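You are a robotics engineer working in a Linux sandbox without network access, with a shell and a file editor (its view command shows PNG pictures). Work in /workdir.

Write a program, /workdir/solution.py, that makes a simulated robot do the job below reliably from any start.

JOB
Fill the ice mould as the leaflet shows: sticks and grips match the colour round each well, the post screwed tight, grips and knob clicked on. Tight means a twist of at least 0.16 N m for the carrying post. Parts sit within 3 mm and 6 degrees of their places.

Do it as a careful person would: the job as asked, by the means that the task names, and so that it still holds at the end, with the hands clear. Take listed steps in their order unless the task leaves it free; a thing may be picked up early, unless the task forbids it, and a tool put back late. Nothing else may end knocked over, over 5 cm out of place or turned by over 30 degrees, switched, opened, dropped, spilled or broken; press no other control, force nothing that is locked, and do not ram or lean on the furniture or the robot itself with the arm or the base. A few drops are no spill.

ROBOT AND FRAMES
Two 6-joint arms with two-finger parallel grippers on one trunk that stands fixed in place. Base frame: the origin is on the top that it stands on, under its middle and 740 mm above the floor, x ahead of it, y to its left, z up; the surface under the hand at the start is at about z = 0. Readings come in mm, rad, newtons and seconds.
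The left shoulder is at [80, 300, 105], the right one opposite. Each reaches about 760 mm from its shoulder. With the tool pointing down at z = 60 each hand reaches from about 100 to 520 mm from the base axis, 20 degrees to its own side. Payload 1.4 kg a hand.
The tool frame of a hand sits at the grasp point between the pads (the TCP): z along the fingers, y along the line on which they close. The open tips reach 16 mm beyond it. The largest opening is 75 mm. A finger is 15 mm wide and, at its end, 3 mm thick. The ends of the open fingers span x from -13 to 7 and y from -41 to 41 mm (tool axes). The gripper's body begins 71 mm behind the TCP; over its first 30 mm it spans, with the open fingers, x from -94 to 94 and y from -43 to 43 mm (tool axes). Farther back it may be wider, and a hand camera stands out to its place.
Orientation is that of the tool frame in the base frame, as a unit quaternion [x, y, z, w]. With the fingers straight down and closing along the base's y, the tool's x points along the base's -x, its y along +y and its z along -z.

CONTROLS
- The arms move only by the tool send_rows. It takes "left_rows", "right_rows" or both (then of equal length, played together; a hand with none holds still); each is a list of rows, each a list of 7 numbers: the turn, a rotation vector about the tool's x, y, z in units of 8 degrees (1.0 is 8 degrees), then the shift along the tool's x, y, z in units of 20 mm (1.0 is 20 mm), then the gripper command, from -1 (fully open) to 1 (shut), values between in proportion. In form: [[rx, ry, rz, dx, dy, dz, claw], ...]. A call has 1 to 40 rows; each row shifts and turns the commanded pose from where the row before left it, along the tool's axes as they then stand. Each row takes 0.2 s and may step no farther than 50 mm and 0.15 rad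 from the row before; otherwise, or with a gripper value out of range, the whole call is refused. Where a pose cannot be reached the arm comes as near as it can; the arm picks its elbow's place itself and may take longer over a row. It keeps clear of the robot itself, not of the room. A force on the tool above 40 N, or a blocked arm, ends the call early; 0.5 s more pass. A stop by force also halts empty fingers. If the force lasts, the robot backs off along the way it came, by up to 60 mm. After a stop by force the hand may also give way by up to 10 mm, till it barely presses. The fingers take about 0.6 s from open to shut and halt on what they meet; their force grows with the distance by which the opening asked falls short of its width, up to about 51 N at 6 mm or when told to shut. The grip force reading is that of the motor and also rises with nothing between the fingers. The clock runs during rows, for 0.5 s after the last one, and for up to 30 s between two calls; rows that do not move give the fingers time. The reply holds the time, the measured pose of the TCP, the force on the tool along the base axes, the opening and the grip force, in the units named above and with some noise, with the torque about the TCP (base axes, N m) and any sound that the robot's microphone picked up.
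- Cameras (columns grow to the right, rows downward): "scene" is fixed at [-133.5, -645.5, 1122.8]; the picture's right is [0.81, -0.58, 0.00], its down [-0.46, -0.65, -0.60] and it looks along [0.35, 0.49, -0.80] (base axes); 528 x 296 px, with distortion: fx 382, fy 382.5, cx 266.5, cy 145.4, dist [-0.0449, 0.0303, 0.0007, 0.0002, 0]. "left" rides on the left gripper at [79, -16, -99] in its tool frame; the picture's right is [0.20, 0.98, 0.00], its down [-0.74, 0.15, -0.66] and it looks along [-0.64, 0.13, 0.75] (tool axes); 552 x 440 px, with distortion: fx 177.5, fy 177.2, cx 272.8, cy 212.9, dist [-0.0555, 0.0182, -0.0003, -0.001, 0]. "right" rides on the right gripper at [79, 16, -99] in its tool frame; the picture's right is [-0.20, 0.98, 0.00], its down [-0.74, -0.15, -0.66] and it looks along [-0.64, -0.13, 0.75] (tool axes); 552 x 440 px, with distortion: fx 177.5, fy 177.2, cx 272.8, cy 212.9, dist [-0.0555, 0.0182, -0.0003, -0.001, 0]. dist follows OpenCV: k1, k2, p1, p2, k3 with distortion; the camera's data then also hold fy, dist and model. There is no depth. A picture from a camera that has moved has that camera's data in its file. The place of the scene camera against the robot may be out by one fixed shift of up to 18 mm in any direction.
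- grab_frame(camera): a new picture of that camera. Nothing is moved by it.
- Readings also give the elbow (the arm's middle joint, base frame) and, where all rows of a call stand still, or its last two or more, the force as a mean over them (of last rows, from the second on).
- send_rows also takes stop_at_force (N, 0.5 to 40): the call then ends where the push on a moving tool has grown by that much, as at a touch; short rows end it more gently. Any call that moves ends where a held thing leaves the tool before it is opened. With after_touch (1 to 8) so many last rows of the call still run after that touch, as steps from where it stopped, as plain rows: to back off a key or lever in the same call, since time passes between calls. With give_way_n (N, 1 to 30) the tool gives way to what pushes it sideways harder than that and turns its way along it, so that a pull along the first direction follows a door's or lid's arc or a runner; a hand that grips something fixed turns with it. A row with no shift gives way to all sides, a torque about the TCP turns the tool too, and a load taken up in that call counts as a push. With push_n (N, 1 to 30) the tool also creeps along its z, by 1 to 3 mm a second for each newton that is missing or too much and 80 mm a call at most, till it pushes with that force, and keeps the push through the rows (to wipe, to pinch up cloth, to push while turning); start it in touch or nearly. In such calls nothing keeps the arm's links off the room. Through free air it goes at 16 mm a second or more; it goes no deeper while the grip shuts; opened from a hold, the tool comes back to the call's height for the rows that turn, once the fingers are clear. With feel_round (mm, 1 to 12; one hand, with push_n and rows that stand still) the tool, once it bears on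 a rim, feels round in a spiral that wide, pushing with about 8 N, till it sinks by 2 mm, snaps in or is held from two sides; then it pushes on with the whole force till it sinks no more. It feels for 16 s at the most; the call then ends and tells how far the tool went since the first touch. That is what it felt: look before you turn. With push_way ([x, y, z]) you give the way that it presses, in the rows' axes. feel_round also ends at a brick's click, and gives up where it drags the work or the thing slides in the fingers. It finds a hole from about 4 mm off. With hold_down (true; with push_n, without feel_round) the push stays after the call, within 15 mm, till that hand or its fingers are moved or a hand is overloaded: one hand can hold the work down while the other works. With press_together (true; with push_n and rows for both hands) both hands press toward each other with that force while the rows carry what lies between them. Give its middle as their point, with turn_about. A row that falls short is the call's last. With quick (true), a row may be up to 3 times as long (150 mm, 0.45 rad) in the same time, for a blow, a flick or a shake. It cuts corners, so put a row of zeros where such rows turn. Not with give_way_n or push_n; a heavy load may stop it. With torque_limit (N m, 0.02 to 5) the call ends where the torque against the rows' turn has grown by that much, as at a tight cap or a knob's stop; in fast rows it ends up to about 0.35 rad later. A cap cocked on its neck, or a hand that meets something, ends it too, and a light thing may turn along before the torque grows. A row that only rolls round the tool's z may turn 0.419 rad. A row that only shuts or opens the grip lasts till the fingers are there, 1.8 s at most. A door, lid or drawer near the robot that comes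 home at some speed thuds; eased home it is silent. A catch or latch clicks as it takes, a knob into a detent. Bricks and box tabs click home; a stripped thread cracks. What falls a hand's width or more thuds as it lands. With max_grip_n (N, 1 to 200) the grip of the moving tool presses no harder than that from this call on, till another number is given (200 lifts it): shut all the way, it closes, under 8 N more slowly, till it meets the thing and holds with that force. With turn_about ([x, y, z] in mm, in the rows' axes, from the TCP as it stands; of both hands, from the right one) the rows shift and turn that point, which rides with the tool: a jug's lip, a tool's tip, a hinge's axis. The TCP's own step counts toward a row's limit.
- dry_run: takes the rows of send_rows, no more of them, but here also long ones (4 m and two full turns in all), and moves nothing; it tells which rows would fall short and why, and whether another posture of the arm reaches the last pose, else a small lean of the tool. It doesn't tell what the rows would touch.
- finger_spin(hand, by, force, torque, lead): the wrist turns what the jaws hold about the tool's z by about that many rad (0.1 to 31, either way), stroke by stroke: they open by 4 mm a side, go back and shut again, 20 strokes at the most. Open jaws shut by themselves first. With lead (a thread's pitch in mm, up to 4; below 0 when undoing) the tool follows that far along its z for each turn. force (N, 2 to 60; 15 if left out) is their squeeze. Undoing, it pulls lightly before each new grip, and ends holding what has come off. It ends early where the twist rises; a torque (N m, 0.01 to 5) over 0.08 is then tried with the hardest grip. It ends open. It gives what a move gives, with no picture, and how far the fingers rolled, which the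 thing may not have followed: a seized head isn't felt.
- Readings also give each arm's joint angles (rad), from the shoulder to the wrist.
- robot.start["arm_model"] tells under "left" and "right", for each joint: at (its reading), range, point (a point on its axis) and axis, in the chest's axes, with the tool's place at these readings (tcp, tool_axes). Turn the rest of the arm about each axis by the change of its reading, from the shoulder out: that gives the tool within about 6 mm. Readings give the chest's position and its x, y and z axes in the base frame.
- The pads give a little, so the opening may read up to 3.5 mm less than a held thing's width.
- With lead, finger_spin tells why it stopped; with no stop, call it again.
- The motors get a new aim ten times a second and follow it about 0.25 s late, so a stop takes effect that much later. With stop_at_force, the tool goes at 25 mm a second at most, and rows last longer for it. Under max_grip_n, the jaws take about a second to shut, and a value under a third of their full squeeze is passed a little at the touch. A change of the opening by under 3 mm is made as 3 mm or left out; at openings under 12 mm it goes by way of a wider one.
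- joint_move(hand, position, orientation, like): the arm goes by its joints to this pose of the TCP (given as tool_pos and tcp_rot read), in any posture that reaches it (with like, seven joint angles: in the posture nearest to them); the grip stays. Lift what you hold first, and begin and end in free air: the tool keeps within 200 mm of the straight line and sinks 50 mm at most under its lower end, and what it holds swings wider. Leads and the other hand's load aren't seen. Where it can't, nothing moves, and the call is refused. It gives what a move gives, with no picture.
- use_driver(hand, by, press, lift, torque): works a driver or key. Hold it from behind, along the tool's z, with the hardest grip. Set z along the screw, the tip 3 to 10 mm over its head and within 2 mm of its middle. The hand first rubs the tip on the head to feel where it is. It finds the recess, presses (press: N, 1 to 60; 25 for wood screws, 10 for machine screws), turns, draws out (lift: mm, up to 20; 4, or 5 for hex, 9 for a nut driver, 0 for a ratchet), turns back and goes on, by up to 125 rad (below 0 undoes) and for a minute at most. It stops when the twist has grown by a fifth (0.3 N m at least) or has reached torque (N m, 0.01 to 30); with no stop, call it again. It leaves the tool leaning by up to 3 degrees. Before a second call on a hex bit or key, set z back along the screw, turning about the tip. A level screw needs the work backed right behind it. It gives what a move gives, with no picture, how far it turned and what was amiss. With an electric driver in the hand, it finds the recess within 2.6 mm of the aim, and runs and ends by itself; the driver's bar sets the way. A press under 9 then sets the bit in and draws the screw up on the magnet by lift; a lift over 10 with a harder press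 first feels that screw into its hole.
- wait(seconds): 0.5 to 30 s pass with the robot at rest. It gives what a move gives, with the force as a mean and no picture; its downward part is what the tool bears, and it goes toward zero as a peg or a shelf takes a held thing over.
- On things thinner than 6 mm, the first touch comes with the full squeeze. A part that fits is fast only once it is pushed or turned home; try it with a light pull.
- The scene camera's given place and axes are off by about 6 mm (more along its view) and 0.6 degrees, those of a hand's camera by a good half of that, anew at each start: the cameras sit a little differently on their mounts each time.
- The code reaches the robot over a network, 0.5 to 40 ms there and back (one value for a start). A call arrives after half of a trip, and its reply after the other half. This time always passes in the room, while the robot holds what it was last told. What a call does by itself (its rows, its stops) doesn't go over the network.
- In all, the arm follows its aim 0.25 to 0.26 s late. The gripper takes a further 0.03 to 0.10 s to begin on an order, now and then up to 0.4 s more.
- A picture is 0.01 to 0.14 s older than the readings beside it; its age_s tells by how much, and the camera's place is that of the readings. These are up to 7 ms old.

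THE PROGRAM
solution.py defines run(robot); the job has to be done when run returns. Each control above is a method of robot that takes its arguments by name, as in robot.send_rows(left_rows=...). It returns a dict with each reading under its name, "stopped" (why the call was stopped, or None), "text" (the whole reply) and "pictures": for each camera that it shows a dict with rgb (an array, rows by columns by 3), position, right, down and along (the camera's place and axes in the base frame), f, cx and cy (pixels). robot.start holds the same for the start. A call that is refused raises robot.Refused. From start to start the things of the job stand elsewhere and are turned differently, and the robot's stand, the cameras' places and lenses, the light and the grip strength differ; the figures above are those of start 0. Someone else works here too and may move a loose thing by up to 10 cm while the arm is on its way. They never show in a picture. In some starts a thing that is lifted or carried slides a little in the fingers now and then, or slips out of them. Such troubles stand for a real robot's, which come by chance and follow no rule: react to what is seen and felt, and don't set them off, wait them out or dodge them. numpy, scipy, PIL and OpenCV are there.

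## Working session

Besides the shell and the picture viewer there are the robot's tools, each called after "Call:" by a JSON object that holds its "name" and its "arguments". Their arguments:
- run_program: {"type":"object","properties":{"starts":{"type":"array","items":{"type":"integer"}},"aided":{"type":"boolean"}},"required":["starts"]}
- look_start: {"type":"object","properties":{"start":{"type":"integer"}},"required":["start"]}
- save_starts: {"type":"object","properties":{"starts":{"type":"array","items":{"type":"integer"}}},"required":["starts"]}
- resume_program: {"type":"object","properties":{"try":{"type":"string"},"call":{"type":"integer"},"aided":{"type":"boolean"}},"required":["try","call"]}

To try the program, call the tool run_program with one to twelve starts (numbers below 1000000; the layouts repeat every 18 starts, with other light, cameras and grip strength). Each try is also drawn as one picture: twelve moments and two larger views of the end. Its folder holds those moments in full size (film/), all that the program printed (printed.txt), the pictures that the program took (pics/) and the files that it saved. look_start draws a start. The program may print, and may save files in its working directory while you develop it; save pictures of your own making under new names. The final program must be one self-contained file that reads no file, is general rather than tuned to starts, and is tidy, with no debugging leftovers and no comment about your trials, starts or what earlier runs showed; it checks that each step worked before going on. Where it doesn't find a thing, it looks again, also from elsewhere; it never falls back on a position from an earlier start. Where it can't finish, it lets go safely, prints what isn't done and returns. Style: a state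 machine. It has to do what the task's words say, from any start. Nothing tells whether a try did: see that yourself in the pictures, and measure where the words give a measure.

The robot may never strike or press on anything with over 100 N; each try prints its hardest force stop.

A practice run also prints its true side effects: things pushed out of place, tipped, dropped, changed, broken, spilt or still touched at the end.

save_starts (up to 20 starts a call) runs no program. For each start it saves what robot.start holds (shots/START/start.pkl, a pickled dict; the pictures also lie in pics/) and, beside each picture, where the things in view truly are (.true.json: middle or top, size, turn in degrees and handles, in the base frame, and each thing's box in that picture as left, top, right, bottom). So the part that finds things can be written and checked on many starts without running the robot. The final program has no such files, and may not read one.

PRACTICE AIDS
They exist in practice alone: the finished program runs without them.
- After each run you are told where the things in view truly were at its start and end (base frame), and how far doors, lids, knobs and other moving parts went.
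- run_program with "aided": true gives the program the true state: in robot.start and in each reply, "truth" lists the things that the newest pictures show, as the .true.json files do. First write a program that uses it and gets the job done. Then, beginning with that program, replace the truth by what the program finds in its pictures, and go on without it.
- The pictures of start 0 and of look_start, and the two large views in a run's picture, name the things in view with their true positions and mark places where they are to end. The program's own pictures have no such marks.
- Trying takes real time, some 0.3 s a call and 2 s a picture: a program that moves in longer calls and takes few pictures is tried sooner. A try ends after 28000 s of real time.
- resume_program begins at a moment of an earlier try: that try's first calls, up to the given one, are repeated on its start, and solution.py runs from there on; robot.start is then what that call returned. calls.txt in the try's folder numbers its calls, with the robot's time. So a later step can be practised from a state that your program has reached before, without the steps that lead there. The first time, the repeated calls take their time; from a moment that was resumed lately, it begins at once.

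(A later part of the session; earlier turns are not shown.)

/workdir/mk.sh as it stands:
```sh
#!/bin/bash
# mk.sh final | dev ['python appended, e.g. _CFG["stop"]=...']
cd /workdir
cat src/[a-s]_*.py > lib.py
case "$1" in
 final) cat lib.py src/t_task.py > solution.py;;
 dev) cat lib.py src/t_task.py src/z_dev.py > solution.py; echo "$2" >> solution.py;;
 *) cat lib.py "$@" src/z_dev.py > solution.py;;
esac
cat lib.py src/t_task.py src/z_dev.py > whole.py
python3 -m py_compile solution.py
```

Call:
{"name": "run_program", "arguments": {"starts": [100,101,102,103,104,105,106,107,108,109,110,111]}}

```text
start 100: the program ran to its end; ended at 758 s after 592 calls; force stops 0; side effects: none; picture: runs/023_start100/film.png
truly, at the start (base frame, mm): freezer block middle [301.0, 11.0, 22.0], turned -97.0 degrees; mould tube middle [212.0, 335.0, 29.0], turned -90.0 degrees; cucumber stick middle [347.0, 185.0, 34.0], turned -90.0 degrees; mould tube middle [212.0, 260.0, 29.0], turned -90.0 degrees; carrot stick middle [347.0, 335.0, 34.0], turned -90.0 degrees; mould tube middle [212.0, 185.0, 29.0], turned -90.0 degrees; beetroot stick middle [407.0, 260.0, 34.0], turned -90.0 degrees; mould tube middle [272.0, 335.0, 29.0], turned -90.0 degrees; cucumber stick middle [407.0, 335.0, 34.0], turned -90.0 degrees; mould tube middle [272.0, 260.0, 29.0], turned -90.0 degrees; carrot stick middle [407.0, 185.0, 34.0], turned -90.0 degrees; beetroot stick middle [347.0, 260.0, 34.0], turned -90.0 degrees; carrying post middle [389.0, -223.0, 61.0], turned -83.0 degrees; carrying knob middle [400.0, -318.0, 20.0], turned -83.0 degrees; green grip middle [276.0, -287.0, 29.0], turned -83.0 degrees; orange grip middle [225.0, -369.0, 29.0], turned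 -83.0 degrees
truly, at the end (base frame, mm): freezer block middle [301.0, 11.0, 22.0], turned -97.0 degrees; mould tube middle [352.0, -28.0, 35.0], turned -157.0 degrees; cucumber stick middle [294.0, -54.0, 44.0], turned -138.0 degrees; mould tube middle [293.0, -53.0, 35.0], turned -179.0 degrees; carrot stick middle [352.0, -27.0, 44.0], turned -146.0 degrees; mould tube middle [360.0, 35.0, 35.0], turned -28.0 degrees; beetroot stick middle [240.0, -13.0, 44.0], turned -143.0 degrees; mould tube middle [242.0, -14.0, 35.0], turned -95.0 degrees; cucumber stick middle [311.0, 76.0, 44.0], turned -139.0 degrees; mould tube middle [310.0, 75.0, 35.0], turned 178.0 degrees; carrot stick middle [250.0, 51.0, 44.0], turned -132.0 degrees; mould tube middle [250.0, 49.0, 35.0], turned -100.0 degrees; beetroot stick middle [359.0, 37.0, 44.0], turned -137.0 degrees; carrying post middle [301.0, 11.0, 85.0], turned -36.0 degrees; carrying knob middle [301.0, 11.0, 144.0], turned -26.0 degrees; green grip middle [293.0, -53.0, 76.0], turned -25.0 degrees
The mould is filled.
real 1448 s, cpu 42 s, 592 calls, sim 758 s

start 101: the program ran to its end; ended at 795 s after 602 calls; force stops 0; side effects: none; picture: runs/023_start101/film.png
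truly, at the start (base frame, mm): freezer block middle [313.0, -59.0, 22.0], turned -84.0 degrees; mould tube middle [212.0, 285.0, 29.0], turned -90.0 degrees; cucumber stick middle [347.0, 135.0, 34.0], turned -90.0 degrees; mould tube middle [212.0, 210.0, 29.0], turned -90.0 degrees; carrot stick middle [347.0, 285.0, 34.0], turned -90.0 degrees; mould tube middle [212.0, 135.0, 29.0], turned -90.0 degrees; beetroot stick middle [407.0, 210.0, 34.0], turned -90.0 degrees; mould tube middle [272.0, 285.0, 29.0], turned -90.0 degrees; cucumber stick middle [407.0, 285.0, 34.0], turned -90.0 degrees; mould tube middle [272.0, 210.0, 29.0], turned -90.0 degrees; carrot stick middle [407.0, 135.0, 34.0], turned -90.0 degrees; mould tube middle [272.0, 135.0, 29.0], turned -90.0 degrees; beetroot stick middle [347.0, 210.0, 34.0], turned -90.0 degrees; carrying post middle [391.0, -266.0, 61.0], turned -89.0 degrees; carrying knob middle [393.0, -361.0, 20.0], turned -89.0 degrees; green grip middle [272.0, -318.0, 29.0], turned -89.0 degrees
truly, at the end (base frame, mm): freezer block middle [313.0, -59.0, 22.0], turned -84.0 degrees; mould tube middle [320.0, -123.0, 35.0], turned 128.0 degrees; cucumber stick middle [320.0, -123.0, 44.0], turned -119.0 degrees; mould tube middle [371.0, -85.0, 35.0], turned -105.0 degrees; carrot stick middle [371.0, -86.0, 44.0], turned -132.0 degrees; mould tube middle [364.0, -22.0, 35.0], turned -41.0 degrees; beetroot stick middle [362.0, -21.0, 44.0], turned -139.0 degrees; mould tube middle [261.0, -98.0, 35.0], turned 156.0 degrees; cucumber stick middle [306.0, 4.0, 44.0], turned -46.0 degrees; mould tube middle [254.0, -33.0, 35.0], turned -93.0 degrees; carrot stick middle [254.0, -33.0, 44.0], turned -90.0 degrees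; mould tube middle [306.0, 4.0, 35.0], turned -128.0 degrees; beetroot stick middle [260.0, -99.0, 44.0], turned -132.0 degrees; carrying post middle [313.0, -59.0, 85.0], turned -45.0 degrees; carrying knob middle [313.0, -59.0, 144.0], turned -34.0 degrees; green grip middle [320.0, -123.0, 76.0], turned -48.0 degrees
PICK: the tube stands a little aside
The mould is filled.
real 1513 s, cpu 50 s, 602 calls, sim 795 s

start 102: the program ran to its end; ended at 760 s after 590 calls; force stops 0; side effects: none; picture: runs/023_start102/film.png
truly, at the start (base frame, mm): freezer block middle [293.0, 8.0, 22.0], turned -86.0 degrees; mould tube middle [214.0, 358.0, 29.0], turned -93.0 degrees; cucumber stick middle [342.0, 201.0, 34.0], turned -93.0 degrees; mould tube middle [211.0, 283.0, 29.0], turned -93.0 degrees; carrot stick middle [349.0, 351.0, 34.0], turned -93.0 degrees; mould tube middle [207.0, 208.0, 29.0], turned -93.0 degrees; beetroot stick middle [405.0, 273.0, 34.0], turned -93.0 degrees; mould tube middle [274.0, 355.0, 29.0], turned -93.0 degrees; cucumber stick middle [409.0, 348.0, 34.0], turned -93.0 degrees; mould tube middle [271.0, 280.0, 29.0], turned -93.0 degrees; carrot stick middle [402.0, 199.0, 34.0], turned -93.0 degrees; mould tube middle [267.0, 205.0, 29.0], turned -93.0 degrees; beetroot stick middle [346.0, 276.0, 34.0], turned -93.0 degrees; carrying post middle [403.0, -225.0, 61.0], turned -90.0 degrees; carrying knob middle [403.0, -320.0, 20.0], turned -90.0 degrees; green grip middle [283.0, -275.0, 29.0], turned -90.0 degrees
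truly, at the end (base frame, mm): freezer block middle [293.0, 8.0, 22.0], turned -86.0 degrees; mould tube middle [297.0, -56.0, 35.0], turned 157.0 degrees; cucumber stick middle [298.0, -56.0, 44.0], turned -129.0 degrees; mould tube middle [350.0, -19.0, 35.0], turned -156.0 degrees; carrot stick middle [350.0, -18.0, 44.0], turned -149.0 degrees; mould tube middle [345.0, 44.0, 35.0], turned 154.0 degrees; beetroot stick middle [239.0, -28.0, 44.0], turned -153.0 degrees; mould tube middle [288.0, 72.0, 35.0], turned 147.0 degrees; cucumber stick middle [290.0, 73.0, 44.0], turned -147.0 degrees; mould tube middle [240.0, -28.0, 35.0], turned -87.0 degrees; carrot stick middle [235.0, 38.0, 44.0], turned -139.0 degrees; mould tube middle [235.0, 36.0, 35.0], turned -109.0 degrees; beetroot stick middle [344.0, 45.0, 44.0], turned -130.0 degrees; carrying post middle [293.0, 8.0, 85.0], turned -42.0 degrees; carrying knob middle [293.0, 8.0, 144.0], turned -32.0 degrees; green grip middle [297.0, -56.0, 76.0], turned -49.0 degrees
The mould is filled.
real 1438 s, cpu 45 s, 590 calls, sim 760 s

start 103: the program ran to its end; ended at 768 s after 588 calls; force stops 0; side effects: none; picture: runs/023_start103/film.png
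truly, at the start (base frame, mm): freezer block middle [295.0, -44.0, 22.0], turned -95.0 degrees; mould tube middle [212.0, 285.0, 29.0], turned -90.0 degrees; cucumber stick middle [347.0, 135.0, 34.0], turned -90.0 degrees; mould tube middle [212.0, 210.0, 29.0], turned -90.0 degrees; carrot stick middle [347.0, 285.0, 34.0], turned -90.0 degrees; mould tube middle [212.0, 135.0, 29.0], turned -90.0 degrees; beetroot stick middle [407.0, 210.0, 34.0], turned -90.0 degrees; mould tube middle [272.0, 285.0, 29.0], turned -90.0 degrees; cucumber stick middle [407.0, 285.0, 34.0], turned -90.0 degrees; mould tube middle [272.0, 210.0, 29.0], turned -90.0 degrees; carrot stick middle [407.0, 135.0, 34.0], turned -90.0 degrees; mould tube middle [272.0, 135.0, 29.0], turned -90.0 degrees; beetroot stick middle [347.0, 210.0, 34.0], turned -90.0 degrees; carrying post middle [400.0, -259.0, 61.0], turned -95.0 degrees; carrying knob middle [391.0, -354.0, 20.0], turned -95.0 degrees; green grip middle [276.0, -297.0, 29.0], turned -95.0 degrees
truly, at the end (base frame, mm): freezer block middle [217.0, -59.0, 22.0], turned -95.0 degrees; mould tube middle [211.0, -123.0, 35.0], turned -176.0 degrees; cucumber stick middle [212.0, -124.0, 44.0], turned -129.0 degrees; mould tube middle [269.0, -97.0, 35.0], turned -97.0 degrees; carrot stick middle [270.0, -95.0, 44.0], turned -148.0 degrees; mould tube middle [274.0, -33.0, 35.0], turned -176.0 degrees; beetroot stick middle [275.0, -33.0, 44.0], turned -131.0 degrees; mould tube middle [158.0, -86.0, 35.0], turned 146.0 degrees; cucumber stick middle [223.0, 3.0, 44.0], turned -154.0 degrees; mould tube middle [165.0, -23.0, 35.0], turned -126.0 degrees; carrot stick middle [164.0, -23.0, 44.0], turned -135.0 degrees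; mould tube middle [223.0, 4.0, 35.0], turned -151.0 degrees; beetroot stick middle [158.0, -87.0, 44.0], turned -145.0 degrees; carrying post middle [217.0, -59.0, 85.0], turned -35.0 degrees; carrying knob middle [217.0, -59.0, 144.0], turned -29.0 degrees; green grip middle [211.0, -123.0, 76.0], turned -47.0 degrees
The mould is filled.
real 1449 s, cpu 42 s, 588 calls, sim 768 s

start 104: the program ran to its end; ended at 769 s after 569 calls; force stops 0; side effects: none; picture: runs/023_start104/film.png
truly, at the start (base frame, mm): freezer block middle [369.0, -148.0, 22.0], turned -91.0 degrees; mould tube middle [262.0, 185.0, 29.0], turned -90.0 degrees; cucumber stick middle [397.0, 35.0, 34.0], turned -90.0 degrees; mould tube middle [262.0, 110.0, 29.0], turned -90.0 degrees; carrot stick middle [397.0, 185.0, 34.0], turned -90.0 degrees; beetroot stick middle [457.0, 110.0, 34.0], turned -90.0 degrees; mould tube middle [322.0, 185.0, 29.0], turned -90.0 degrees; cucumber stick middle [457.0, 185.0, 34.0], turned -90.0 degrees; mould tube middle [322.0, 110.0, 29.0], turned -90.0 degrees; carrot stick middle [457.0, 35.0, 34.0], turned -90.0 degrees; mould tube middle [322.0, 35.0, 29.0], turned -90.0 degrees; beetroot stick middle [397.0, 110.0, 34.0], turned -90.0 degrees; carrying post middle [429.0, -398.0, 61.0], turned -97.0 degrees; carrying knob middle [417.0, -492.0, 20.0], turned -97.0 degrees; green grip middle [303.0, -433.0, 29.0], turned -97.0 degrees; orange grip middle [235.0, -500.0, 29.0], turned -97.0 degrees
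truly, at the end (base frame, mm): freezer block middle [369.0, -148.0, 22.0], turned -91.0 degrees; mould tube middle [424.0, -118.0, 35.0], turned -149.0 degrees; cucumber stick middle [368.0, -212.0, 44.0], turned -120.0 degrees; mould tube middle [312.0, -179.0, 35.0], turned -70.0 degrees; carrot stick middle [312.0, -114.0, 44.0], turned -123.0 degrees; mould tube middle [423.0, -182.0, 35.0], turned -158.0 degrees; beetroot stick middle [310.0, -178.0, 44.0], turned -129.0 degrees; mould tube middle [370.0, -85.0, 35.0], turned -153.0 degrees; cucumber stick middle [371.0, -85.0, 44.0], turned -131.0 degrees; mould tube middle [314.0, -116.0, 35.0], turned -88.0 degrees; carrot stick middle [424.0, -181.0, 44.0], turned -146.0 degrees; mould tube middle [367.0, -212.0, 35.0], turned -53.0 degrees; beetroot stick middle [422.0, -118.0, 44.0], turned -111.0 degrees; carrying post middle [369.0, -148.0, 85.0], turned -61.0 degrees; carrying knob middle [369.0, -148.0, 144.0], turned -44.0 degrees; green grip middle [367.0, -212.0, 76.0], turned -53.0 degrees
ALIGN: the tube has slid in the fingers
The mould is filled.
real 1546 s, cpu 45 s, 569 calls, sim 769 s

start 105: the program ran to its end; ended at 802 s after 619 calls; force stops 0; side effects: none; picture: runs/023_start105/film.png
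truly, at the start (base frame, mm): freezer block middle [313.0, 45.0, 22.0], turned -83.0 degrees; mould tube middle [212.0, 385.0, 29.0], turned -90.0 degrees; cucumber stick middle [347.0, 235.0, 34.0], turned -90.0 degrees; mould tube middle [212.0, 310.0, 29.0], turned -90.0 degrees; carrot stick middle [347.0, 385.0, 34.0], turned -90.0 degrees; mould tube middle [212.0, 235.0, 29.0], turned -90.0 degrees; beetroot stick middle [407.0, 310.0, 34.0], turned -90.0 degrees; mould tube middle [272.0, 385.0, 29.0], turned -90.0 degrees; cucumber stick middle [407.0, 385.0, 34.0], turned -90.0 degrees; mould tube middle [272.0, 310.0, 29.0], turned -90.0 degrees; carrot stick middle [407.0, 235.0, 34.0], turned -90.0 degrees; mould tube middle [272.0, 235.0, 29.0], turned -90.0 degrees; beetroot stick middle [347.0, 310.0, 34.0], turned -90.0 degrees; carrying post middle [389.0, -186.0, 61.0], turned -87.0 degrees; carrying knob middle [394.0, -281.0, 20.0], turned -87.0 degrees; green grip middle [272.0, -243.0, 29.0], turned -87.0 degrees
truly, at the end (base frame, mm): freezer block middle [297.0, -12.0, 22.0], turned -85.0 degrees; mould tube middle [244.0, -49.0, 35.0], turned -133.0 degrees; cucumber stick middle [304.0, -77.0, 44.0], turned -134.0 degrees; mould tube middle [302.0, -76.0, 35.0], turned 164.0 degrees; carrot stick middle [354.0, -38.0, 44.0], turned -162.0 degrees; mould tube middle [355.0, -39.0, 35.0], turned -107.0 degrees; beetroot stick middle [350.0, 25.0, 44.0], turned -137.0 degrees; mould tube middle [291.0, 51.0, 35.0], turned 147.0 degrees; cucumber stick middle [292.0, 50.0, 44.0], turned -151.0 degrees; mould tube middle [348.0, 25.0, 35.0], turned 116.0 degrees; carrot stick middle [238.0, 15.0, 44.0], turned -138.0 degrees; mould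 tube middle [238.0, 15.0, 35.0], turned -108.0 degrees; beetroot stick middle [242.0, -49.0, 44.0], turned -155.0 degrees; carrying post middle [297.0, -12.0, 85.0], turned -48.0 degrees; carrying knob middle [297.0, -12.0, 144.0], turned -37.0 degrees; green grip middle [302.0, -76.0, 76.0], turned -45.0 degrees
The mould is filled.
real 1511 s, cpu 48 s, 619 calls, sim 802 s

start 106: the program ran to its end; ended at 918 s after 697 calls; force stops 0; side effects: none; picture: runs/023_start106/film.png
truly, at the start (base frame, mm): freezer block middle [384.0, 1.0, 22.0], turned -102.0 degrees; mould tube middle [265.0, 357.0, 29.0], turned -94.0 degrees; cucumber stick middle [389.0, 199.0, 34.0], turned -94.0 degrees; mould tube middle [260.0, 283.0, 29.0], turned -94.0 degrees; carrot stick middle [399.0, 349.0, 34.0], turned -94.0 degrees; mould tube middle [255.0, 208.0, 29.0], turned -94.0 degrees; beetroot stick middle [454.0, 270.0, 34.0], turned -94.0 degrees; mould tube middle [324.0, 354.0, 29.0], turned -94.0 degrees; cucumber stick middle [459.0, 345.0, 34.0], turned -94.0 degrees; mould tube middle [320.0, 279.0, 29.0], turned -94.0 degrees; carrot stick middle [449.0, 195.0, 34.0], turned -94.0 degrees; mould tube middle [315.0, 204.0, 29.0], turned -94.0 degrees; beetroot stick middle [394.0, 274.0, 34.0], turned -94.0 degrees; carrying post middle [454.0, -214.0, 61.0], turned -89.0 degrees; carrying knob middle [455.0, -309.0, 20.0], turned -89.0 degrees; green grip middle [335.0, -265.0, 29.0], turned -89.0 degrees
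truly, at the end (base frame, mm): freezer block middle [383.0, 1.0, 22.0], turned -101.0 degrees; mould tube middle [372.0, -62.0, 35.0], turned -106.0 degrees; cucumber stick middle [371.0, -63.0, 44.0], turned -101.0 degrees; mould tube middle [431.0, -42.0, 35.0], turned -136.0 degrees; mould tube middle [444.0, 21.0, 35.0], turned -62.0 degrees; beetroot stick middle [322.0, -21.0, 44.0], turned -140.0 degrees; mould tube middle [335.0, 42.0, 35.0], turned -151.0 degrees; cucumber stick middle [397.0, 62.0, 44.0], turned -134.0 degrees; mould tube middle [322.0, -20.0, 35.0], turned -75.0 degrees; carrot stick middle [335.0, 44.0, 44.0], turned -123.0 degrees; mould tube middle [396.0, 63.0, 35.0], turned -167.0 degrees; beetroot stick middle [445.0, 21.0, 44.0], turned -101.0 degrees; carrying post middle [383.0, 1.0, 85.0], turned -56.0 degrees; carrying knob middle [383.0, 1.0, 144.0], turned -46.0 degrees; green grip middle [372.0, -62.0, 76.0], turned -67.0 degrees; orange grip middle [431.0, -42.0, 76.0], turned -46.0 degrees
ALIGN: the post has slid in the fingers
ALIGN: the post has slid in the fingers
ALIGN: a pose is out of the right arm's reach
PICK: the green grip isn't where it was
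The mould is filled.
real 1806 s, cpu 50 s, 697 calls, sim 918 s

start 107: the program ran to its end; ended at 825 s after 610 calls; force stops 0; side effects: none; picture: runs/023_start107/film.png
truly, at the start (base frame, mm): freezer block middle [344.0, 3.0, 22.0], turned -82.0 degrees; mould tube middle [273.0, 362.0, 29.0], turned -98.0 degrees; cucumber stick middle [385.0, 194.0, 34.0], turned -98.0 degrees; mould tube middle [262.0, 288.0, 29.0], turned -98.0 degrees; carrot stick middle [407.0, 342.0, 34.0], turned -98.0 degrees; mould tube middle [251.0, 213.0, 29.0], turned -98.0 degrees; beetroot stick middle [455.0, 259.0, 34.0], turned -98.0 degrees; mould tube middle [332.0, 353.0, 29.0], turned -98.0 degrees; cucumber stick middle [466.0, 333.0, 34.0], turned -98.0 degrees; mould tube middle [321.0, 279.0, 29.0], turned -98.0 degrees; carrot stick middle [444.0, 185.0, 34.0], turned -98.0 degrees; mould tube middle [311.0, 205.0, 29.0], turned -98.0 degrees; beetroot stick middle [396.0, 268.0, 34.0], turned -98.0 degrees; carrying post middle [408.0, -208.0, 61.0], turned -84.0 degrees; carrying knob middle [418.0, -302.0, 20.0], turned -84.0 degrees; green grip middle [294.0, -270.0, 29.0], turned -84.0 degrees
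truly, at the end (base frame, mm): freezer block middle [283.0, -26.0, 22.0], turned -74.0 degrees; mould tube middle [239.0, -72.0, 35.0], turned 130.0 degrees; cucumber stick middle [302.0, -89.0, 44.0], turned -142.0 degrees; mould tube middle [300.0, -88.0, 35.0], turned -158.0 degrees; carrot stick middle [347.0, -41.0, 44.0], turned -150.0 degrees; mould tube middle [345.0, -42.0, 35.0], turned -79.0 degrees; beetroot stick middle [329.0, 20.0, 44.0], turned -140.0 degrees; mould tube middle [265.0, 36.0, 35.0], turned -178.0 degrees; cucumber stick middle [267.0, 35.0, 44.0], turned -153.0 degrees; mould tube middle [328.0, 20.0, 35.0], turned 139.0 degrees; carrot stick middle [220.0, -8.0, 44.0], turned -144.0 degrees; mould tube middle [221.0, -10.0, 35.0], turned -100.0 degrees; beetroot stick middle [238.0, -73.0, 44.0], turned -143.0 degrees; carrying post middle [283.0, -26.0, 85.0], turned -40.0 degrees; carrying knob middle [283.0, -26.0, 144.0], turned -32.0 degrees; green grip middle [300.0, -88.0, 76.0], turned -48.0 degrees
The mould is filled.
real 1537 s, cpu 46 s, 610 calls, sim 825 s

start 108: the program ran to its end; ended at 766 s after 597 calls; force stops 0; side effects: none; picture: runs/023_start108/film.png
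truly, at the start (base frame, mm): freezer block middle [353.0, -12.0, 22.0], turned -84.0 degrees; mould tube middle [262.0, 335.0, 29.0], turned -90.0 degrees; cucumber stick middle [397.0, 185.0, 34.0], turned -90.0 degrees; mould tube middle [262.0, 260.0, 29.0], turned -90.0 degrees; carrot stick middle [397.0, 335.0, 34.0], turned -90.0 degrees; mould tube middle [262.0, 185.0, 29.0], turned -90.0 degrees; beetroot stick middle [457.0, 260.0, 34.0], turned -90.0 degrees; mould tube middle [322.0, 335.0, 29.0], turned -90.0 degrees; cucumber stick middle [457.0, 335.0, 34.0], turned -90.0 degrees; mould tube middle [322.0, 260.0, 29.0], turned -90.0 degrees; carrot stick middle [457.0, 185.0, 34.0], turned -90.0 degrees; mould tube middle [322.0, 185.0, 29.0], turned -90.0 degrees; beetroot stick middle [397.0, 260.0, 34.0], turned -90.0 degrees; carrying post middle [444.0, -209.0, 61.0], turned -90.0 degrees; carrying knob middle [443.0, -304.0, 20.0], turned -90.0 degrees; green grip middle [323.0, -258.0, 29.0], turned -90.0 degrees
truly, at the end (base frame, mm): freezer block middle [353.0, -12.0, 22.0], turned -84.0 degrees; mould tube middle [411.0, -38.0, 35.0], turned -152.0 degrees; cucumber stick middle [360.0, -76.0, 44.0], turned -129.0 degrees; mould tube middle [360.0, -75.0, 35.0], turned -135.0 degrees; carrot stick middle [411.0, -37.0, 44.0], turned -141.0 degrees; mould tube middle [405.0, 26.0, 35.0], turned -47.0 degrees; beetroot stick middle [301.0, -49.0, 44.0], turned -138.0 degrees; mould tube middle [301.0, -50.0, 35.0], turned -74.0 degrees; cucumber stick middle [348.0, 51.0, 44.0], turned -137.0 degrees; mould tube middle [346.0, 52.0, 35.0], turned -162.0 degrees; carrot stick middle [296.0, 15.0, 44.0], turned -125.0 degrees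; mould tube middle [294.0, 15.0, 35.0], turned -105.0 degrees; beetroot stick middle [405.0, 25.0, 44.0], turned -128.0 degrees; carrying post middle [353.0, -12.0, 85.0], turned -47.0 degrees; carrying knob middle [353.0, -12.0, 144.0], turned -44.0 degrees; green grip middle [360.0, -75.0, 76.0], turned -61.0 degrees
The mould is filled.
real 1447 s, cpu 46 s, 597 calls, sim 766 s

start 109: the program ran to its end; ended at 834 s after 892 calls; force stops 0; side effects: none; picture: runs/023_start109/film.png
truly, at the start (base frame, mm): freezer block middle [288.0, -51.0, 22.0], turned -96.0 degrees; mould tube middle [162.0, 285.0, 29.0], turned -90.0 degrees; cucumber stick middle [297.0, 135.0, 34.0], turned -90.0 degrees; mould tube middle [162.0, 210.0, 29.0], turned -90.0 degrees; carrot stick middle [297.0, 285.0, 34.0], turned -90.0 degrees; mould tube middle [162.0, 135.0, 29.0], turned -90.0 degrees; beetroot stick middle [357.0, 210.0, 34.0], turned -90.0 degrees; mould tube middle [222.0, 285.0, 29.0], turned -90.0 degrees; cucumber stick middle [357.0, 285.0, 34.0], turned -90.0 degrees; mould tube middle [222.0, 210.0, 29.0], turned -90.0 degrees; carrot stick middle [357.0, 135.0, 34.0], turned -90.0 degrees; mould tube middle [222.0, 135.0, 29.0], turned -90.0 degrees; beetroot stick middle [297.0, 210.0, 34.0], turned -90.0 degrees; carrying post middle [351.0, -287.0, 61.0], turned -93.0 degrees; carrying knob middle [346.0, -382.0, 20.0], turned -93.0 degrees; green grip middle [228.0, -331.0, 29.0], turned -93.0 degrees
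truly, at the end (base frame, mm): freezer block middle [288.0, -51.0, 22.0], turned -96.0 degrees; mould tube middle [346.0, -24.0, 35.0], turned -118.0 degrees; cucumber stick middle [282.0, -113.0, 44.0], turned -127.0 degrees; mould tube middle [339.0, -88.0, 35.0], turned -132.0 degrees; mould tube middle [229.0, -77.0, 35.0], turned -37.0 degrees; beetroot stick middle [229.0, -77.0, 44.0], turned -133.0 degrees; mould tube middle [282.0, -114.0, 35.0], turned -176.0 degrees; cucumber stick middle [293.0, 13.0, 44.0], turned -125.0 degrees; mould tube middle [293.0, 13.0, 35.0], turned 155.0 degrees; carrot stick middle [235.0, -14.0, 44.0], turned -127.0 degrees; mould tube middle [235.0, -14.0, 35.0], turned -74.0 degrees; beetroot stick middle [345.0, -22.0, 44.0], turned -134.0 degrees; carrying post middle [288.0, -51.0, 85.0], turned -41.0 degrees; carrying knob middle [288.0, -51.0, 144.0], turned -33.0 degrees; green grip middle [282.0, -114.0, 76.0], turned -38.0 degrees; orange grip middle [339.0, -88.0, 76.0], turned 3.0 degrees
PICK: the tube isn't where it was
The mould is filled.
real 1689 s, cpu 54 s, 892 calls, sim 834 s

start 110: the program ran to its end; ended at 795 s after 673 calls; force stops 0; side effects: none; picture: runs/023_start110/film.png
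truly, at the start (base frame, mm): freezer block middle [255.0, -143.0, 22.0], turned -86.0 degrees; mould tube middle [162.0, 185.0, 29.0], turned -90.0 degrees; cucumber stick middle [297.0, 35.0, 34.0], turned -90.0 degrees; mould tube middle [162.0, 110.0, 29.0], turned -90.0 degrees; carrot stick middle [297.0, 185.0, 34.0], turned -90.0 degrees; mould tube middle [162.0, 35.0, 29.0], turned -90.0 degrees; beetroot stick middle [357.0, 110.0, 34.0], turned -90.0 degrees; mould tube middle [222.0, 185.0, 29.0], turned -90.0 degrees; cucumber stick middle [357.0, 185.0, 34.0], turned -90.0 degrees; mould tube middle [222.0, 110.0, 29.0], turned -90.0 degrees; carrot stick middle [357.0, 35.0, 34.0], turned -90.0 degrees; mould tube middle [222.0, 35.0, 29.0], turned -90.0 degrees; beetroot stick middle [297.0, 110.0, 34.0], turned -90.0 degrees; carrying post middle [345.0, -384.0, 61.0], turned -92.0 degrees; carrying knob middle [342.0, -479.0, 20.0], turned -92.0 degrees; green grip middle [224.0, -430.0, 29.0], turned -92.0 degrees
truly, at the end (base frame, mm): freezer block middle [255.0, -143.0, 22.0], turned -86.0 degrees; mould tube middle [202.0, -179.0, 35.0], turned -125.0 degrees; cucumber stick middle [250.0, -79.0, 44.0], turned -104.0 degrees; mould tube middle [197.0, -115.0, 35.0], turned -66.0 degrees; carrot stick middle [312.0, -171.0, 44.0], turned -172.0 degrees; mould tube middle [260.0, -207.0, 35.0], turned -79.0 degrees; beetroot stick middle [308.0, -109.0, 44.0], turned -131.0 degrees; mould tube middle [308.0, -108.0, 35.0], turned 165.0 degrees; cucumber stick middle [260.0, -208.0, 44.0], turned -84.0 degrees; mould tube middle [250.0, -80.0, 35.0], turned -123.0 degrees; carrot stick middle [197.0, -115.0, 44.0], turned -101.0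 degrees; mould tube middle [312.0, -171.0, 35.0], turned 168.0 degrees; beetroot stick middle [202.0, -181.0, 44.0], turned -113.0 degrees; carrying post middle [255.0, -143.0, 85.0], turned -29.0 degrees; green grip middle [260.0, -207.0, 76.0], turned -14.0 degrees; orange grip middle [197.0, -115.0, 76.0], turned 26.0 degrees
The mould is filled.
real 1611 s, cpu 46 s, 673 calls, sim 795 s

start 111: the program ran to its end; ended at 804 s after 613 calls; force stops 0; side effects: none; picture: runs/023_start111/film.png
truly, at the start (base frame, mm): freezer block middle [374.0, 10.0, 22.0], turned -96.0 degrees; mould tube middle [262.0, 335.0, 29.0], turned -90.0 degrees; cucumber stick middle [397.0, 185.0, 34.0], turned -90.0 degrees; mould tube middle [262.0, 260.0, 29.0], turned -90.0 degrees; carrot stick middle [397.0, 335.0, 34.0], turned -90.0 degrees; mould tube middle [262.0, 185.0, 29.0], turned -90.0 degrees; beetroot stick middle [457.0, 260.0, 34.0], turned -90.0 degrees; mould tube middle [322.0, 335.0, 29.0], turned -90.0 degrees; cucumber stick middle [457.0, 335.0, 34.0], turned -90.0 degrees; mould tube middle [322.0, 260.0, 29.0], turned -90.0 degrees; carrot stick middle [457.0, 185.0, 34.0], turned -90.0 degrees; mould tube middle [322.0, 185.0, 29.0], turned -90.0 degrees; beetroot stick middle [397.0, 260.0, 34.0], turned -90.0 degrees; carrying post middle [438.0, -240.0, 61.0], turned -96.0 degrees; carrying knob middle [429.0, -335.0, 20.0], turned -96.0 degrees; green grip middle [314.0, -278.0, 29.0], turned -96.0 degrees
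truly, at the end (base frame, mm): freezer block middle [374.0, 10.0, 22.0], turned -96.0 degrees; mould tube middle [427.0, -27.0, 35.0], turned -129.0 degrees; cucumber stick middle [368.0, -55.0, 44.0], turned -141.0 degrees; mould tube middle [368.0, -54.0, 35.0], turned -162.0 degrees; mould tube middle [433.0, 36.0, 35.0], turned -62.0 degrees; beetroot stick middle [314.0, -18.0, 44.0], turned -137.0 degrees; mould tube middle [380.0, 73.0, 35.0], turned 176.0 degrees; cucumber stick middle [382.0, 75.0, 44.0], turned -129.0 degrees; mould tube middle [316.0, -17.0, 35.0], turned -61.0 degrees; carrot stick middle [322.0, 47.0, 44.0], turned -117.0 degrees; mould tube middle [322.0, 47.0, 35.0], turned -95.0 degrees; beetroot stick middle [433.0, 36.0, 44.0], turned -138.0 degrees; carrying post middle [374.0, 10.0, 85.0], turned -54.0 degrees; carrying knob middle [374.0, 10.0, 144.0], turned -45.0 degrees; green grip middle [368.0, -54.0, 76.0], turned -61.0 degrees; orange grip middle [427.0, -27.0, 76.0], turned -24.0 degrees
The mould is filled.
real 1608 s, cpu 46 s, 613 calls, sim 804 s
```

View /workdir/runs/023_start106/film.png

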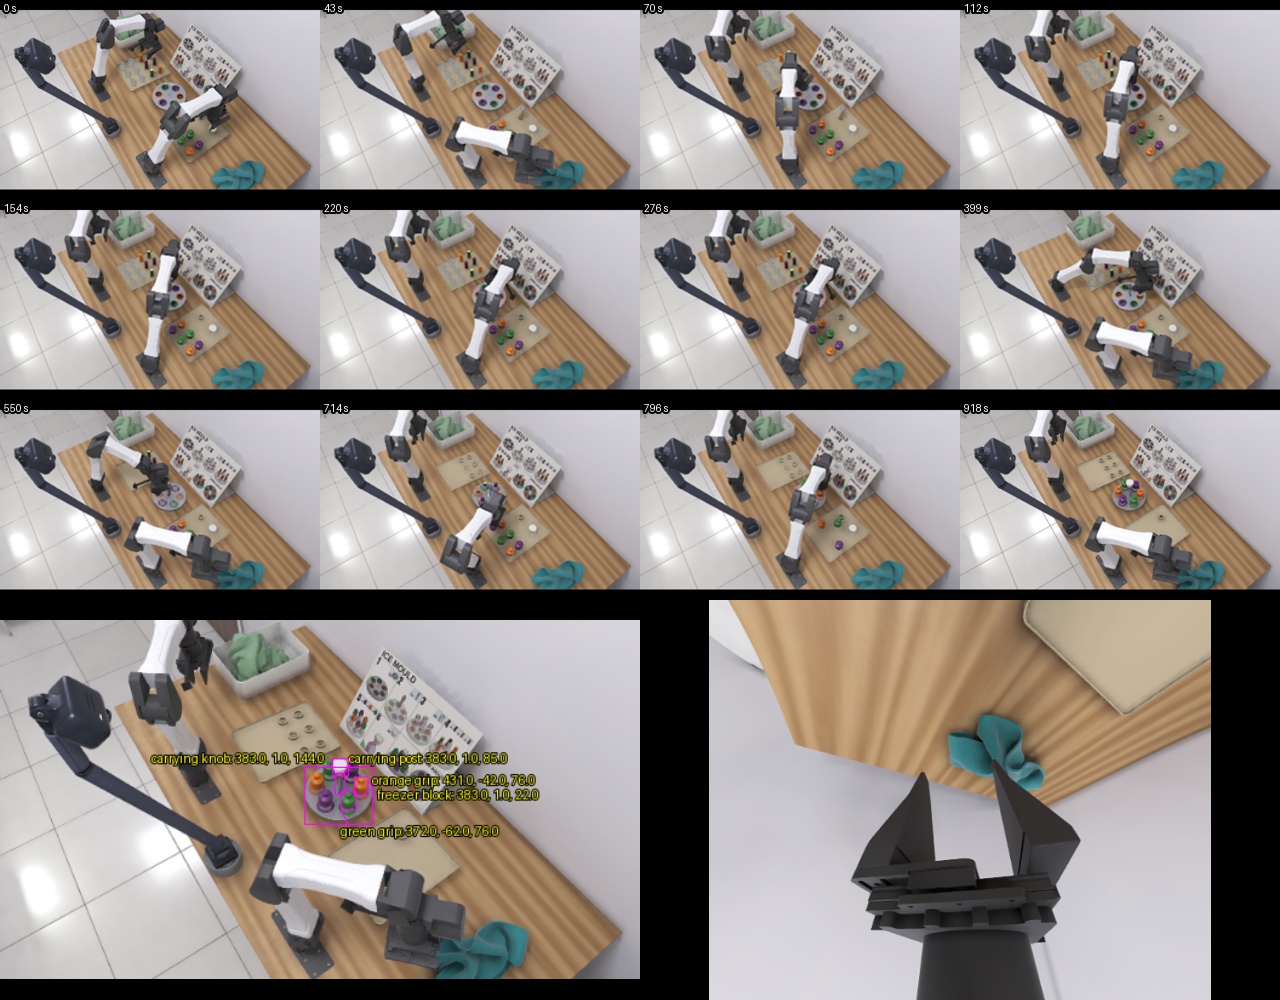

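```bash
cd /workdir; cp solution.py sol_023.py; cp -r src src_023; ls runs/023_start106 runs/023_start106/film | head -40; grep -v "^      cal" runs/023_start106/log.txt | sed -n '/PICK/,$p' | cut -c1-170 | head -60
```

```text
runs/023_start106:
calls.txt
film
film.png
log.txt
pics
printed.txt
rec.pkl
solution.py

runs/023_start106/film:
00_0s.png
01_43s.png
02_70s.png
03_112s.png
04_154s.png
05_220s.png
06_276s.png
07_399s.png
08_550s.png
09_714s.png
10_796s.png
11_918s.png
#64 t=97 PICK right post at [ 470.32 -207.78    3.01] -> Site(kind='post', well=None) merit 19 lean 22
      fit[pick] post shown 1.00 agreed 0.88 moved [-0.34 -2.5   1.42]
      fit[pick] post shown 1.00 agreed 0.68 moved [1.13 1.08 0.98]
      #70 jaws (0,) gap 26.9 moved [ 0.34  0.18 -0.06] F [0.5 1.  5.8] T [-0.16  0.17 -0.05]
      #71 follow* err [0.51 0.56 0.61] rot 3 F [-8.4 -1.3 -5.4] T [ 0.03 -0.13  0.  ] gap 26.9
      load moved along 0.5 across -1.4 y 0.8 pivot 0.0
      load [30.12  0.58 90.12] [-0.37  0.   -0.93]
#72 t=107 CARRY 
      #74 follow err [-2.53  2.83  2.96] rot 19 F [-6.3 -7.8 -5.1] T [-0.01 -0.09  0.02] gap 26.9
#74 t=111 ALIGN 
      #75 sight dblock [0.2  0.02 0.54] tilt [-1. -1.] offset [-1.48  5.29 36.5 ]
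      load moved along 1.9 across 4.0 y -0.2 pivot -2.6
      #77 sight dblock [ 0.07 -0.26  0.28] tilt [ 0. -2.] offset [ 2.87  2.02 22.66]
ALIGN: the post has slid in the fingers
#77 t=112 RECOVER 
      #78 follow* err [0.33 0.84 0.9 ] rot 5 F [-9.  -8.4 -8. ] T [ 0.08 -0.07  0.02] gap 26.9
      #79 follow* err [-0.41  0.26  2.16] rot 5 F [-8.1 -8.5 -9.1] T [ 0.09 -0.08  0.03] gap 26.9
      load moved along 2.6 across 6.7 y -0.7 pivot -4.6
#80 t=116 CARRY 
#80 t=116 SET_DOWN 
#84 t=120 STAND 
      #85 follow* err [-0.08 -0.21 -0.23] rot 1 F [9.2 8.5 3.5] T [-0.07  0.14 -0.02] gap 26.9
      #86 follow* err [-0.33 -0.44  4.18] rot 5 F [5.8 4.5 5.2] T [-0.08  0.13  0.02] gap 26.9
      #87 jaws (44,) gap 43.9 moved [ 0.55  0.13 -1.16] F [4.4 4.7 3.8] T [-0.08  0.03 -0.01]
      #88 follow* err [ 0.04 -0.72  2.15] rot 10 F [-9.8 -7.3 -6.9] T [ 0.09 -0.09 -0.05] gap 43.9
#88 t=125 PICK right post at [381.73 -14.11  30.  ] -> Site(kind='post', well=None) merit 16 lean 22
      fit[pick] post shown 1.00 agreed 0.54 moved [-6.14 -0.72  0.56]
      fit[pick] post shown 0.94 agreed 0.55 moved [-0.73 -3.18  1.31]
      fit[pick] post shown 1.00 agreed 0.56 moved [-2.76 -1.09  0.66]
      #96 jaws (0,) gap 26.5 moved [-0.25  0.32  0.14] F [6.  7.  3.5] T [-0.17  0.09 -0.08]
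      #97 follow* err [ 0.92 -0.98  1.69] rot 6 F [-8.2 -6.1 -6.7] T [ 0.07 -0.12 -0.01] gap 26.5
      load moved along -2.6 across -1.2 y 0.9 pivot 0.0
      load [37.49  0.84 93.83] [-0.38  0.   -0.93]
#98 t=134 CARRY 
#100 t=137 ALIGN 
      load moved along -0.5 across 5.6 y -0.5 pivot -3.5
      #101 sight dblock [0.07 0.74 0.86] tilt [-0. -2.] offset [ 5.89  3.72 35.79]
ALIGN: the post has slid in the fingers
#101 t=137 RECOVER 
      #102 follow* err [0.43 1.   2.78] rot 9 F [-9.9 -7.9 -9.4] T [ 0.04 -0.08  0.02] gap 26.5
      #103 follow* err [-0.45 -0.08  1.78] rot 9 F [-9.3 -7.9 -9.3] T [ 0.09 -0.11 -0.02] gap 26.5
#104 t=140 CARRY 
#106 t=143 ALIGN 
      #107 sight dblock [-0.39 -0.63  0.24] tilt [ 2. -3.] offset [ 0.43  0.3  35.69]
      #109 sight dblock [ 0.01 -0.15  0.25] tilt [ 1. -3.] offset [-2.22  0.81 20.3 ]
      #111 sight dblock [-0.12 -0.22  0.13] tilt [ 1. -1.] offset [-1.28  0.56 21.05]
#111 t=146 LOWER 
      #112 follow* err [-1.59 -0.15  8.63] rot 12 F [9.3 8.5 6.7] T [-0.2   0.08 -0.04] gap 26.5
      load moved along 1.8 across 7.3 y -0.6 pivot -4.4
      #113 sight dblock [-0.25  0.64 -0.37] tilt [ 1. -1.] offset [ 6.39  2.66 17.54]
      ROCK post
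      #114 follow* err [-0.63  1.09 -1.35] rot 10 F [-10.4  -7.9  -9. ] T [ 0.1  -0.38  0.08] gap 26.5
      #115 sight dblock [-0.48  0.42  0.54] tilt [ 1. -2.] offset [6.94 3.36 6.57]
      #116 follow* err [0.21 0.77 0.22] rot 1 F [-9.3 -7.1 -7.3] T [ 0.09 -0.08 -0.02] gap 26.5
#116 t=153 ALIGN 
      load moved along -2.7 across -0.4 y -0.4 pivot -0.0
      #117 sight dblock [-0.51  0.17  0.38] tilt [-0. -2.] offset [ 7.73  3.3  25.68]
ALIGN: a pose is out of the right arm's reach
#117 t=153 RECOVER 
      #118 follow* err [-0.01  0.46  2.6 ] rot 7 F [-10.7  -8.   -8.3] T [ 0.04 -0.09  0.  ] gap 26.5
```

```bash
cd /workdir && cat v5.py; grep -v "^      cal" runs/023_start106/log.txt | sed -n '/#117 t=153/,$p' | cut -c1-170 | head -40; grep -h "pivot" runs/023*/log.txt | grep -v "pivot -\?0.0" | wc -l; for f in runs/023*/log.txt; do awk -v f=$f '/PICK /{k=$5" "$6} /pivot/ && !/pivot -?0.0/{print f,k,$0}' $f; done | cut -c6-140
```

```text
from off import *
# v5.py RUN n,n,.. [scale]: whole pictures with known solids and load
R=Run(sys.argv[1]);ims=[]
for n in map(int,sys.argv[2].split(',')):
    v=R.view(n);j=R.job(n-1);cur=[p.outline(v.pose.p,6)[0] for p in j.table.solids()]
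    if v.load: cur.append(v.load.moved(v.tool).outline(v.pose.p,4)[0])
    c=v.pixels(v.tool([12,0,28.]));w=int(sys.argv[3]) if len(sys.argv)>3 else 200
    im=draw(v,cur,420/w,box=(c[0],c[1],w,w),col=(255,0,0));cv2.putText(im,'%d'%n,(3,14),0,.5,(255,255,0));ims.append(im)
out(ims,3)
#117 t=153 RECOVER 
      #118 follow* err [-0.01  0.46  2.6 ] rot 7 F [-10.7  -8.   -8.3] T [ 0.04 -0.09  0.  ] gap 26.5
      load moved along -0.2 across -4.6 y 0.2 pivot 2.8
#119 t=154 CARRY 
#119 t=154 SET_DOWN 
#123 t=159 STAND 
      #124 follow* err [0.16 0.02 0.24] rot 1 F [10.2  8.6  4.5] T [-0.11  0.09  0.06] gap 26.5
      #125 follow* err [-0.78 -0.94  0.35] rot 0 F [8.5 7.5 2.8] T [-0.08  0.08  0.08] gap 26.5
      #126 follow* err [-0.37 -0.6   4.6 ] rot 1 F [3.  2.5 9.2] T [-0.05  0.1  -0.01] gap 26.5
      #127 jaws (44,) gap 44.4 moved [ 1.    0.26 -6.49] F [-0.6 -0.8  1.9] T [-0.04  0.07 -0.01]
      #128 follow* err [ 0.83 -1.65  1.54] rot 8 F [-9.3 -7.8 -6.3] T [ 0.07 -0.08 -0.06] gap 44.4
#128 t=165 PICK right post at [378.37 -11.44  30.  ] -> Site(kind='post', well=None) merit 17 lean 22
      fit[pick] post shown 1.00 agreed 0.85 moved [-2.59 -2.14  0.32]
      fit[pick] post shown 1.00 agreed 0.74 moved [0.11 0.74 0.04]
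      #134 jaws (0,) gap 26.9 moved [0.17 0.27 0.26] F [6.6 7.3 2.4] T [-0.04  0.07 -0.07]
      #135 follow* err [ 0.59 -0.74  2.3 ] rot 7 F [-8.8 -6.4 -6.4] T [ 0.05 -0.09 -0.07] gap 26.9
      load moved along 0.0 across 1.5 y 1.0 pivot 0.0
      load [30.95  0.99 93.23] [-0.37 -0.   -0.93]
#136 t=173 CARRY 
#138 t=175 ALIGN 
      #139 sight dblock [ 1.19 -0.81  0.44] tilt [-1. -0.] offset [-1.28  3.2  35.87]
      #141 sight dblock [-0.13 -0.4   0.33] tilt [ 0. -3.] offset [-0.45  0.97 18.24]
#141 t=177 LOWER 
      #142 follow* err [0.06 0.03 0.21] rot 5 F [8.9 8.7 2.7] T [-0.13  0.13  0.04] gap 26.9
      #143 sight dblock [-0.49  0.66  0.22] tilt [ 1. -3.] offset [ 0.15 -0.81  6.82]
      #144 follow* err [-1.26 -0.17  4.42] rot 7 F [9.2 6.4 4.9] T [-0.14  0.29 -0.05] gap 26.9
#144 t=180 RELEASE 
      #145 jaws (44,) gap 43.7 moved [ 2.36  1.96 -0.11] F [8.8 7.4 4.4] T [-0.1   0.13 -0.09]
      #146 follow* err [ 1.54 -0.07 -0.71] rot 7 F [-9.6 -6.8 -7.1] T [ 0.11 -0.07 -0.02] gap 43.7
#146 t=183 CHECK 
      #147 sight dblock [-0.12  0.65  0.48] tilt [-0. -1.] 
      fit[check] post shown 1.00 agreed 0.84 moved [-0.01 -0.18  3.44]
#147 t=183 SCREW 
      #150 sight dblock [ 1.45 -1.04  0.68] tilt [1. 2.] 
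      #155 jaws (0, 12) gap 27.6 moved [-1.44 -0.92  1.41] F [-9.9 -2.3 -0.4] T [ 0.01 -0.12 -0.02]
      #156 follow* err [-1.21 -0.77  4.71] rot 12 F [ -4.8 -11.3   0.2] T [0.04 0.1  0.08] gap 27.4
      #157 jaws (44,) gap 44.4 moved [ 0.14  0.14 -0.17] F [-3.4 -7.4 -2.3] T [0.02 0.05 0.03]
      #160 jaws (0, 12) gap 27.6 moved [-2.52 -1.54 -0.28] F [-6.6 -1.7  0.3] T [-0.12  0.01  0.  ]
      #161 follow* err [-2.61 -0.37  4.42] rot 15 F [-5.4 -9.9  0.3] T [0.04 0.15 0.11] gap 27.6
      #162 jaws (44,) gap 43.7 moved [ 0.66  0.73 -3.47] F [ -5.  -11.2  -3.4] T [0.1  0.06 0.04]
25
023_start100/log.txt orange stick       load moved along 0.1 across 2.9 y 0.6 pivot -3.1
023_start100/log.txt green grip       load moved along 0.1 across 1.3 y 0.2 pivot -1.7
023_start100/log.txt purple grip       load moved along -0.0 across 2.6 y 0.1 pivot -3.2
023_start100/log.txt purple grip       load moved along 0.9 across -1.0 y 0.2 pivot 1.4
023_start103/log.txt tube at       load moved along 0.4 across -1.1 y -0.3 pivot 1.6
023_start103/log.txt orange stick       load moved along -1.2 across -0.5 y 0.7 pivot 0.4
023_start103/log.txt purple stick       load moved along 0.9 across -0.9 y 0.1 pivot 1.0
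023_start103/log.txt purple grip       load moved along 0.9 across -0.9 y 0.0 pivot 1.1
023_start104/log.txt tube at       load moved along 0.1 across -1.4 y 0.1 pivot 1.9
023_start104/log.txt green grip       load moved along 0.3 across -1.2 y -0.2 pivot 1.6
023_start105/log.txt post at       load moved along -0.0 across -1.2 y 0.0 pivot 0.8
023_start106/log.txt post at       load moved along 1.9 across 4.0 y -0.2 pivot -2.6
023_start106/log.txt post at       load moved along 2.6 across 6.7 y -0.7 pivot -4.6
023_start106/log.txt post at       load moved along -0.5 across 5.6 y -0.5 pivot -3.5
023_start106/log.txt post at       load moved along 1.8 across 7.3 y -0.6 pivot -4.4
023_start106/log.txt post at       load moved along -0.2 across -4.6 y 0.2 pivot 2.8
023_start106/log.txt green grip       load moved along 0.1 across 1.4 y 0.1 pivot -1.8
023_start108/log.txt post at       load moved along -0.4 across -3.1 y 0.4 pivot 2.0
023_start108/log.txt orange stick       load moved along -1.1 across -0.2 y 0.7 pivot 0.1
023_start108/log.txt orange grip       load moved along 0.3 across -1.2 y -0.3 pivot 1.6
023_start108/log.txt orange grip       load moved along 0.9 across -1.5 y -0.2 pivot 2.1
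023_start109/log.txt orange stick       load moved along 1.5 across -1.0 y 0.1 pivot 1.1
023_start111/log.txt purple stick       load moved along 1.1 across -0.6 y 0.2 pivot 0.6
023_start111/log.txt orange grip       load moved along 0.2 across -1.1 y -0.3 pivot 1.7
023_start111/log.txt orange grip       load moved along -0.4 across 1.5 y -0.1 pivot -2.1
```

```bash
cd /workdir && ./mk.sh dev '' && OMP_NUM_THREADS=1 python3 v5.py 023_start106 72,75,77,80,101,113 150
```

```text
(no output)
```

View /workdir/view/a.png

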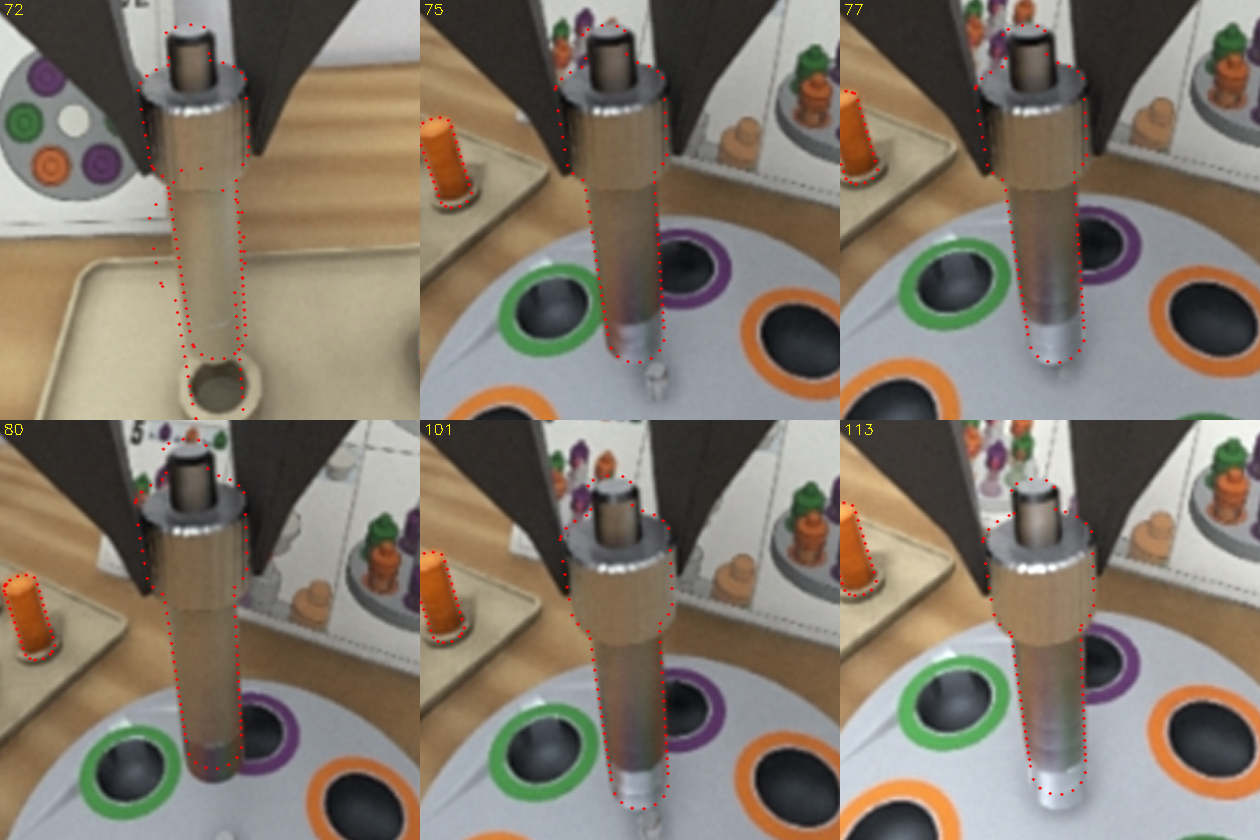

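```bash
cd /workdir && wc -l p?.py && cat p5.py && ls runs | sed 's/_start.*//' | uniq -c | tail -8; ls *.pkl 2>/dev/null
```

```text
  18 p1.py
  25 p2.py
  16 p3.py
  20 p4.py
  12 p5.py
  91 total
from off import *
R_=pickle.load(open('/tmp/pa.pkl','rb'))+pickle.load(open('/tmp/pb.pkl','rb'))
def old(stay,sl):
    b=max(sl,key=lambda f:f[0]*(f[1]>.15));return b if b[1]>.15 and b[0]>max(.6,stay[0]+.1) else None
ims=[]
for x in R_:
    o=x[5];b=old(o[5],[o[5-k] for k in(1,2,3,4,-1)])
    if b is not None and abs(b[2])>3:
        print(x[:5],o[5],b);v=Run(x[0]).view(x[1]);p=v.load.moved(v.tool);c=v.pixels(p.foot+30*p.axis)
        ims.append(draw(v,[],4,box=(c[0],c[1],130,130)))
        ims.append(draw(v,[e[1][0][::2] for e in p.edges(v.pose.p,-1)],4,box=(c[0],c[1],130,130),col=None))
out(ims,4)
      1 016
      1 017
     12 018
     10 019
     12 020
     12 021
     12 022
     12 023
cal8.pkl
fing.pkl
h1.pkl
h3.pkl
j1.pkl
j4.pkl
poses5.pkl
poses7.pkl
```

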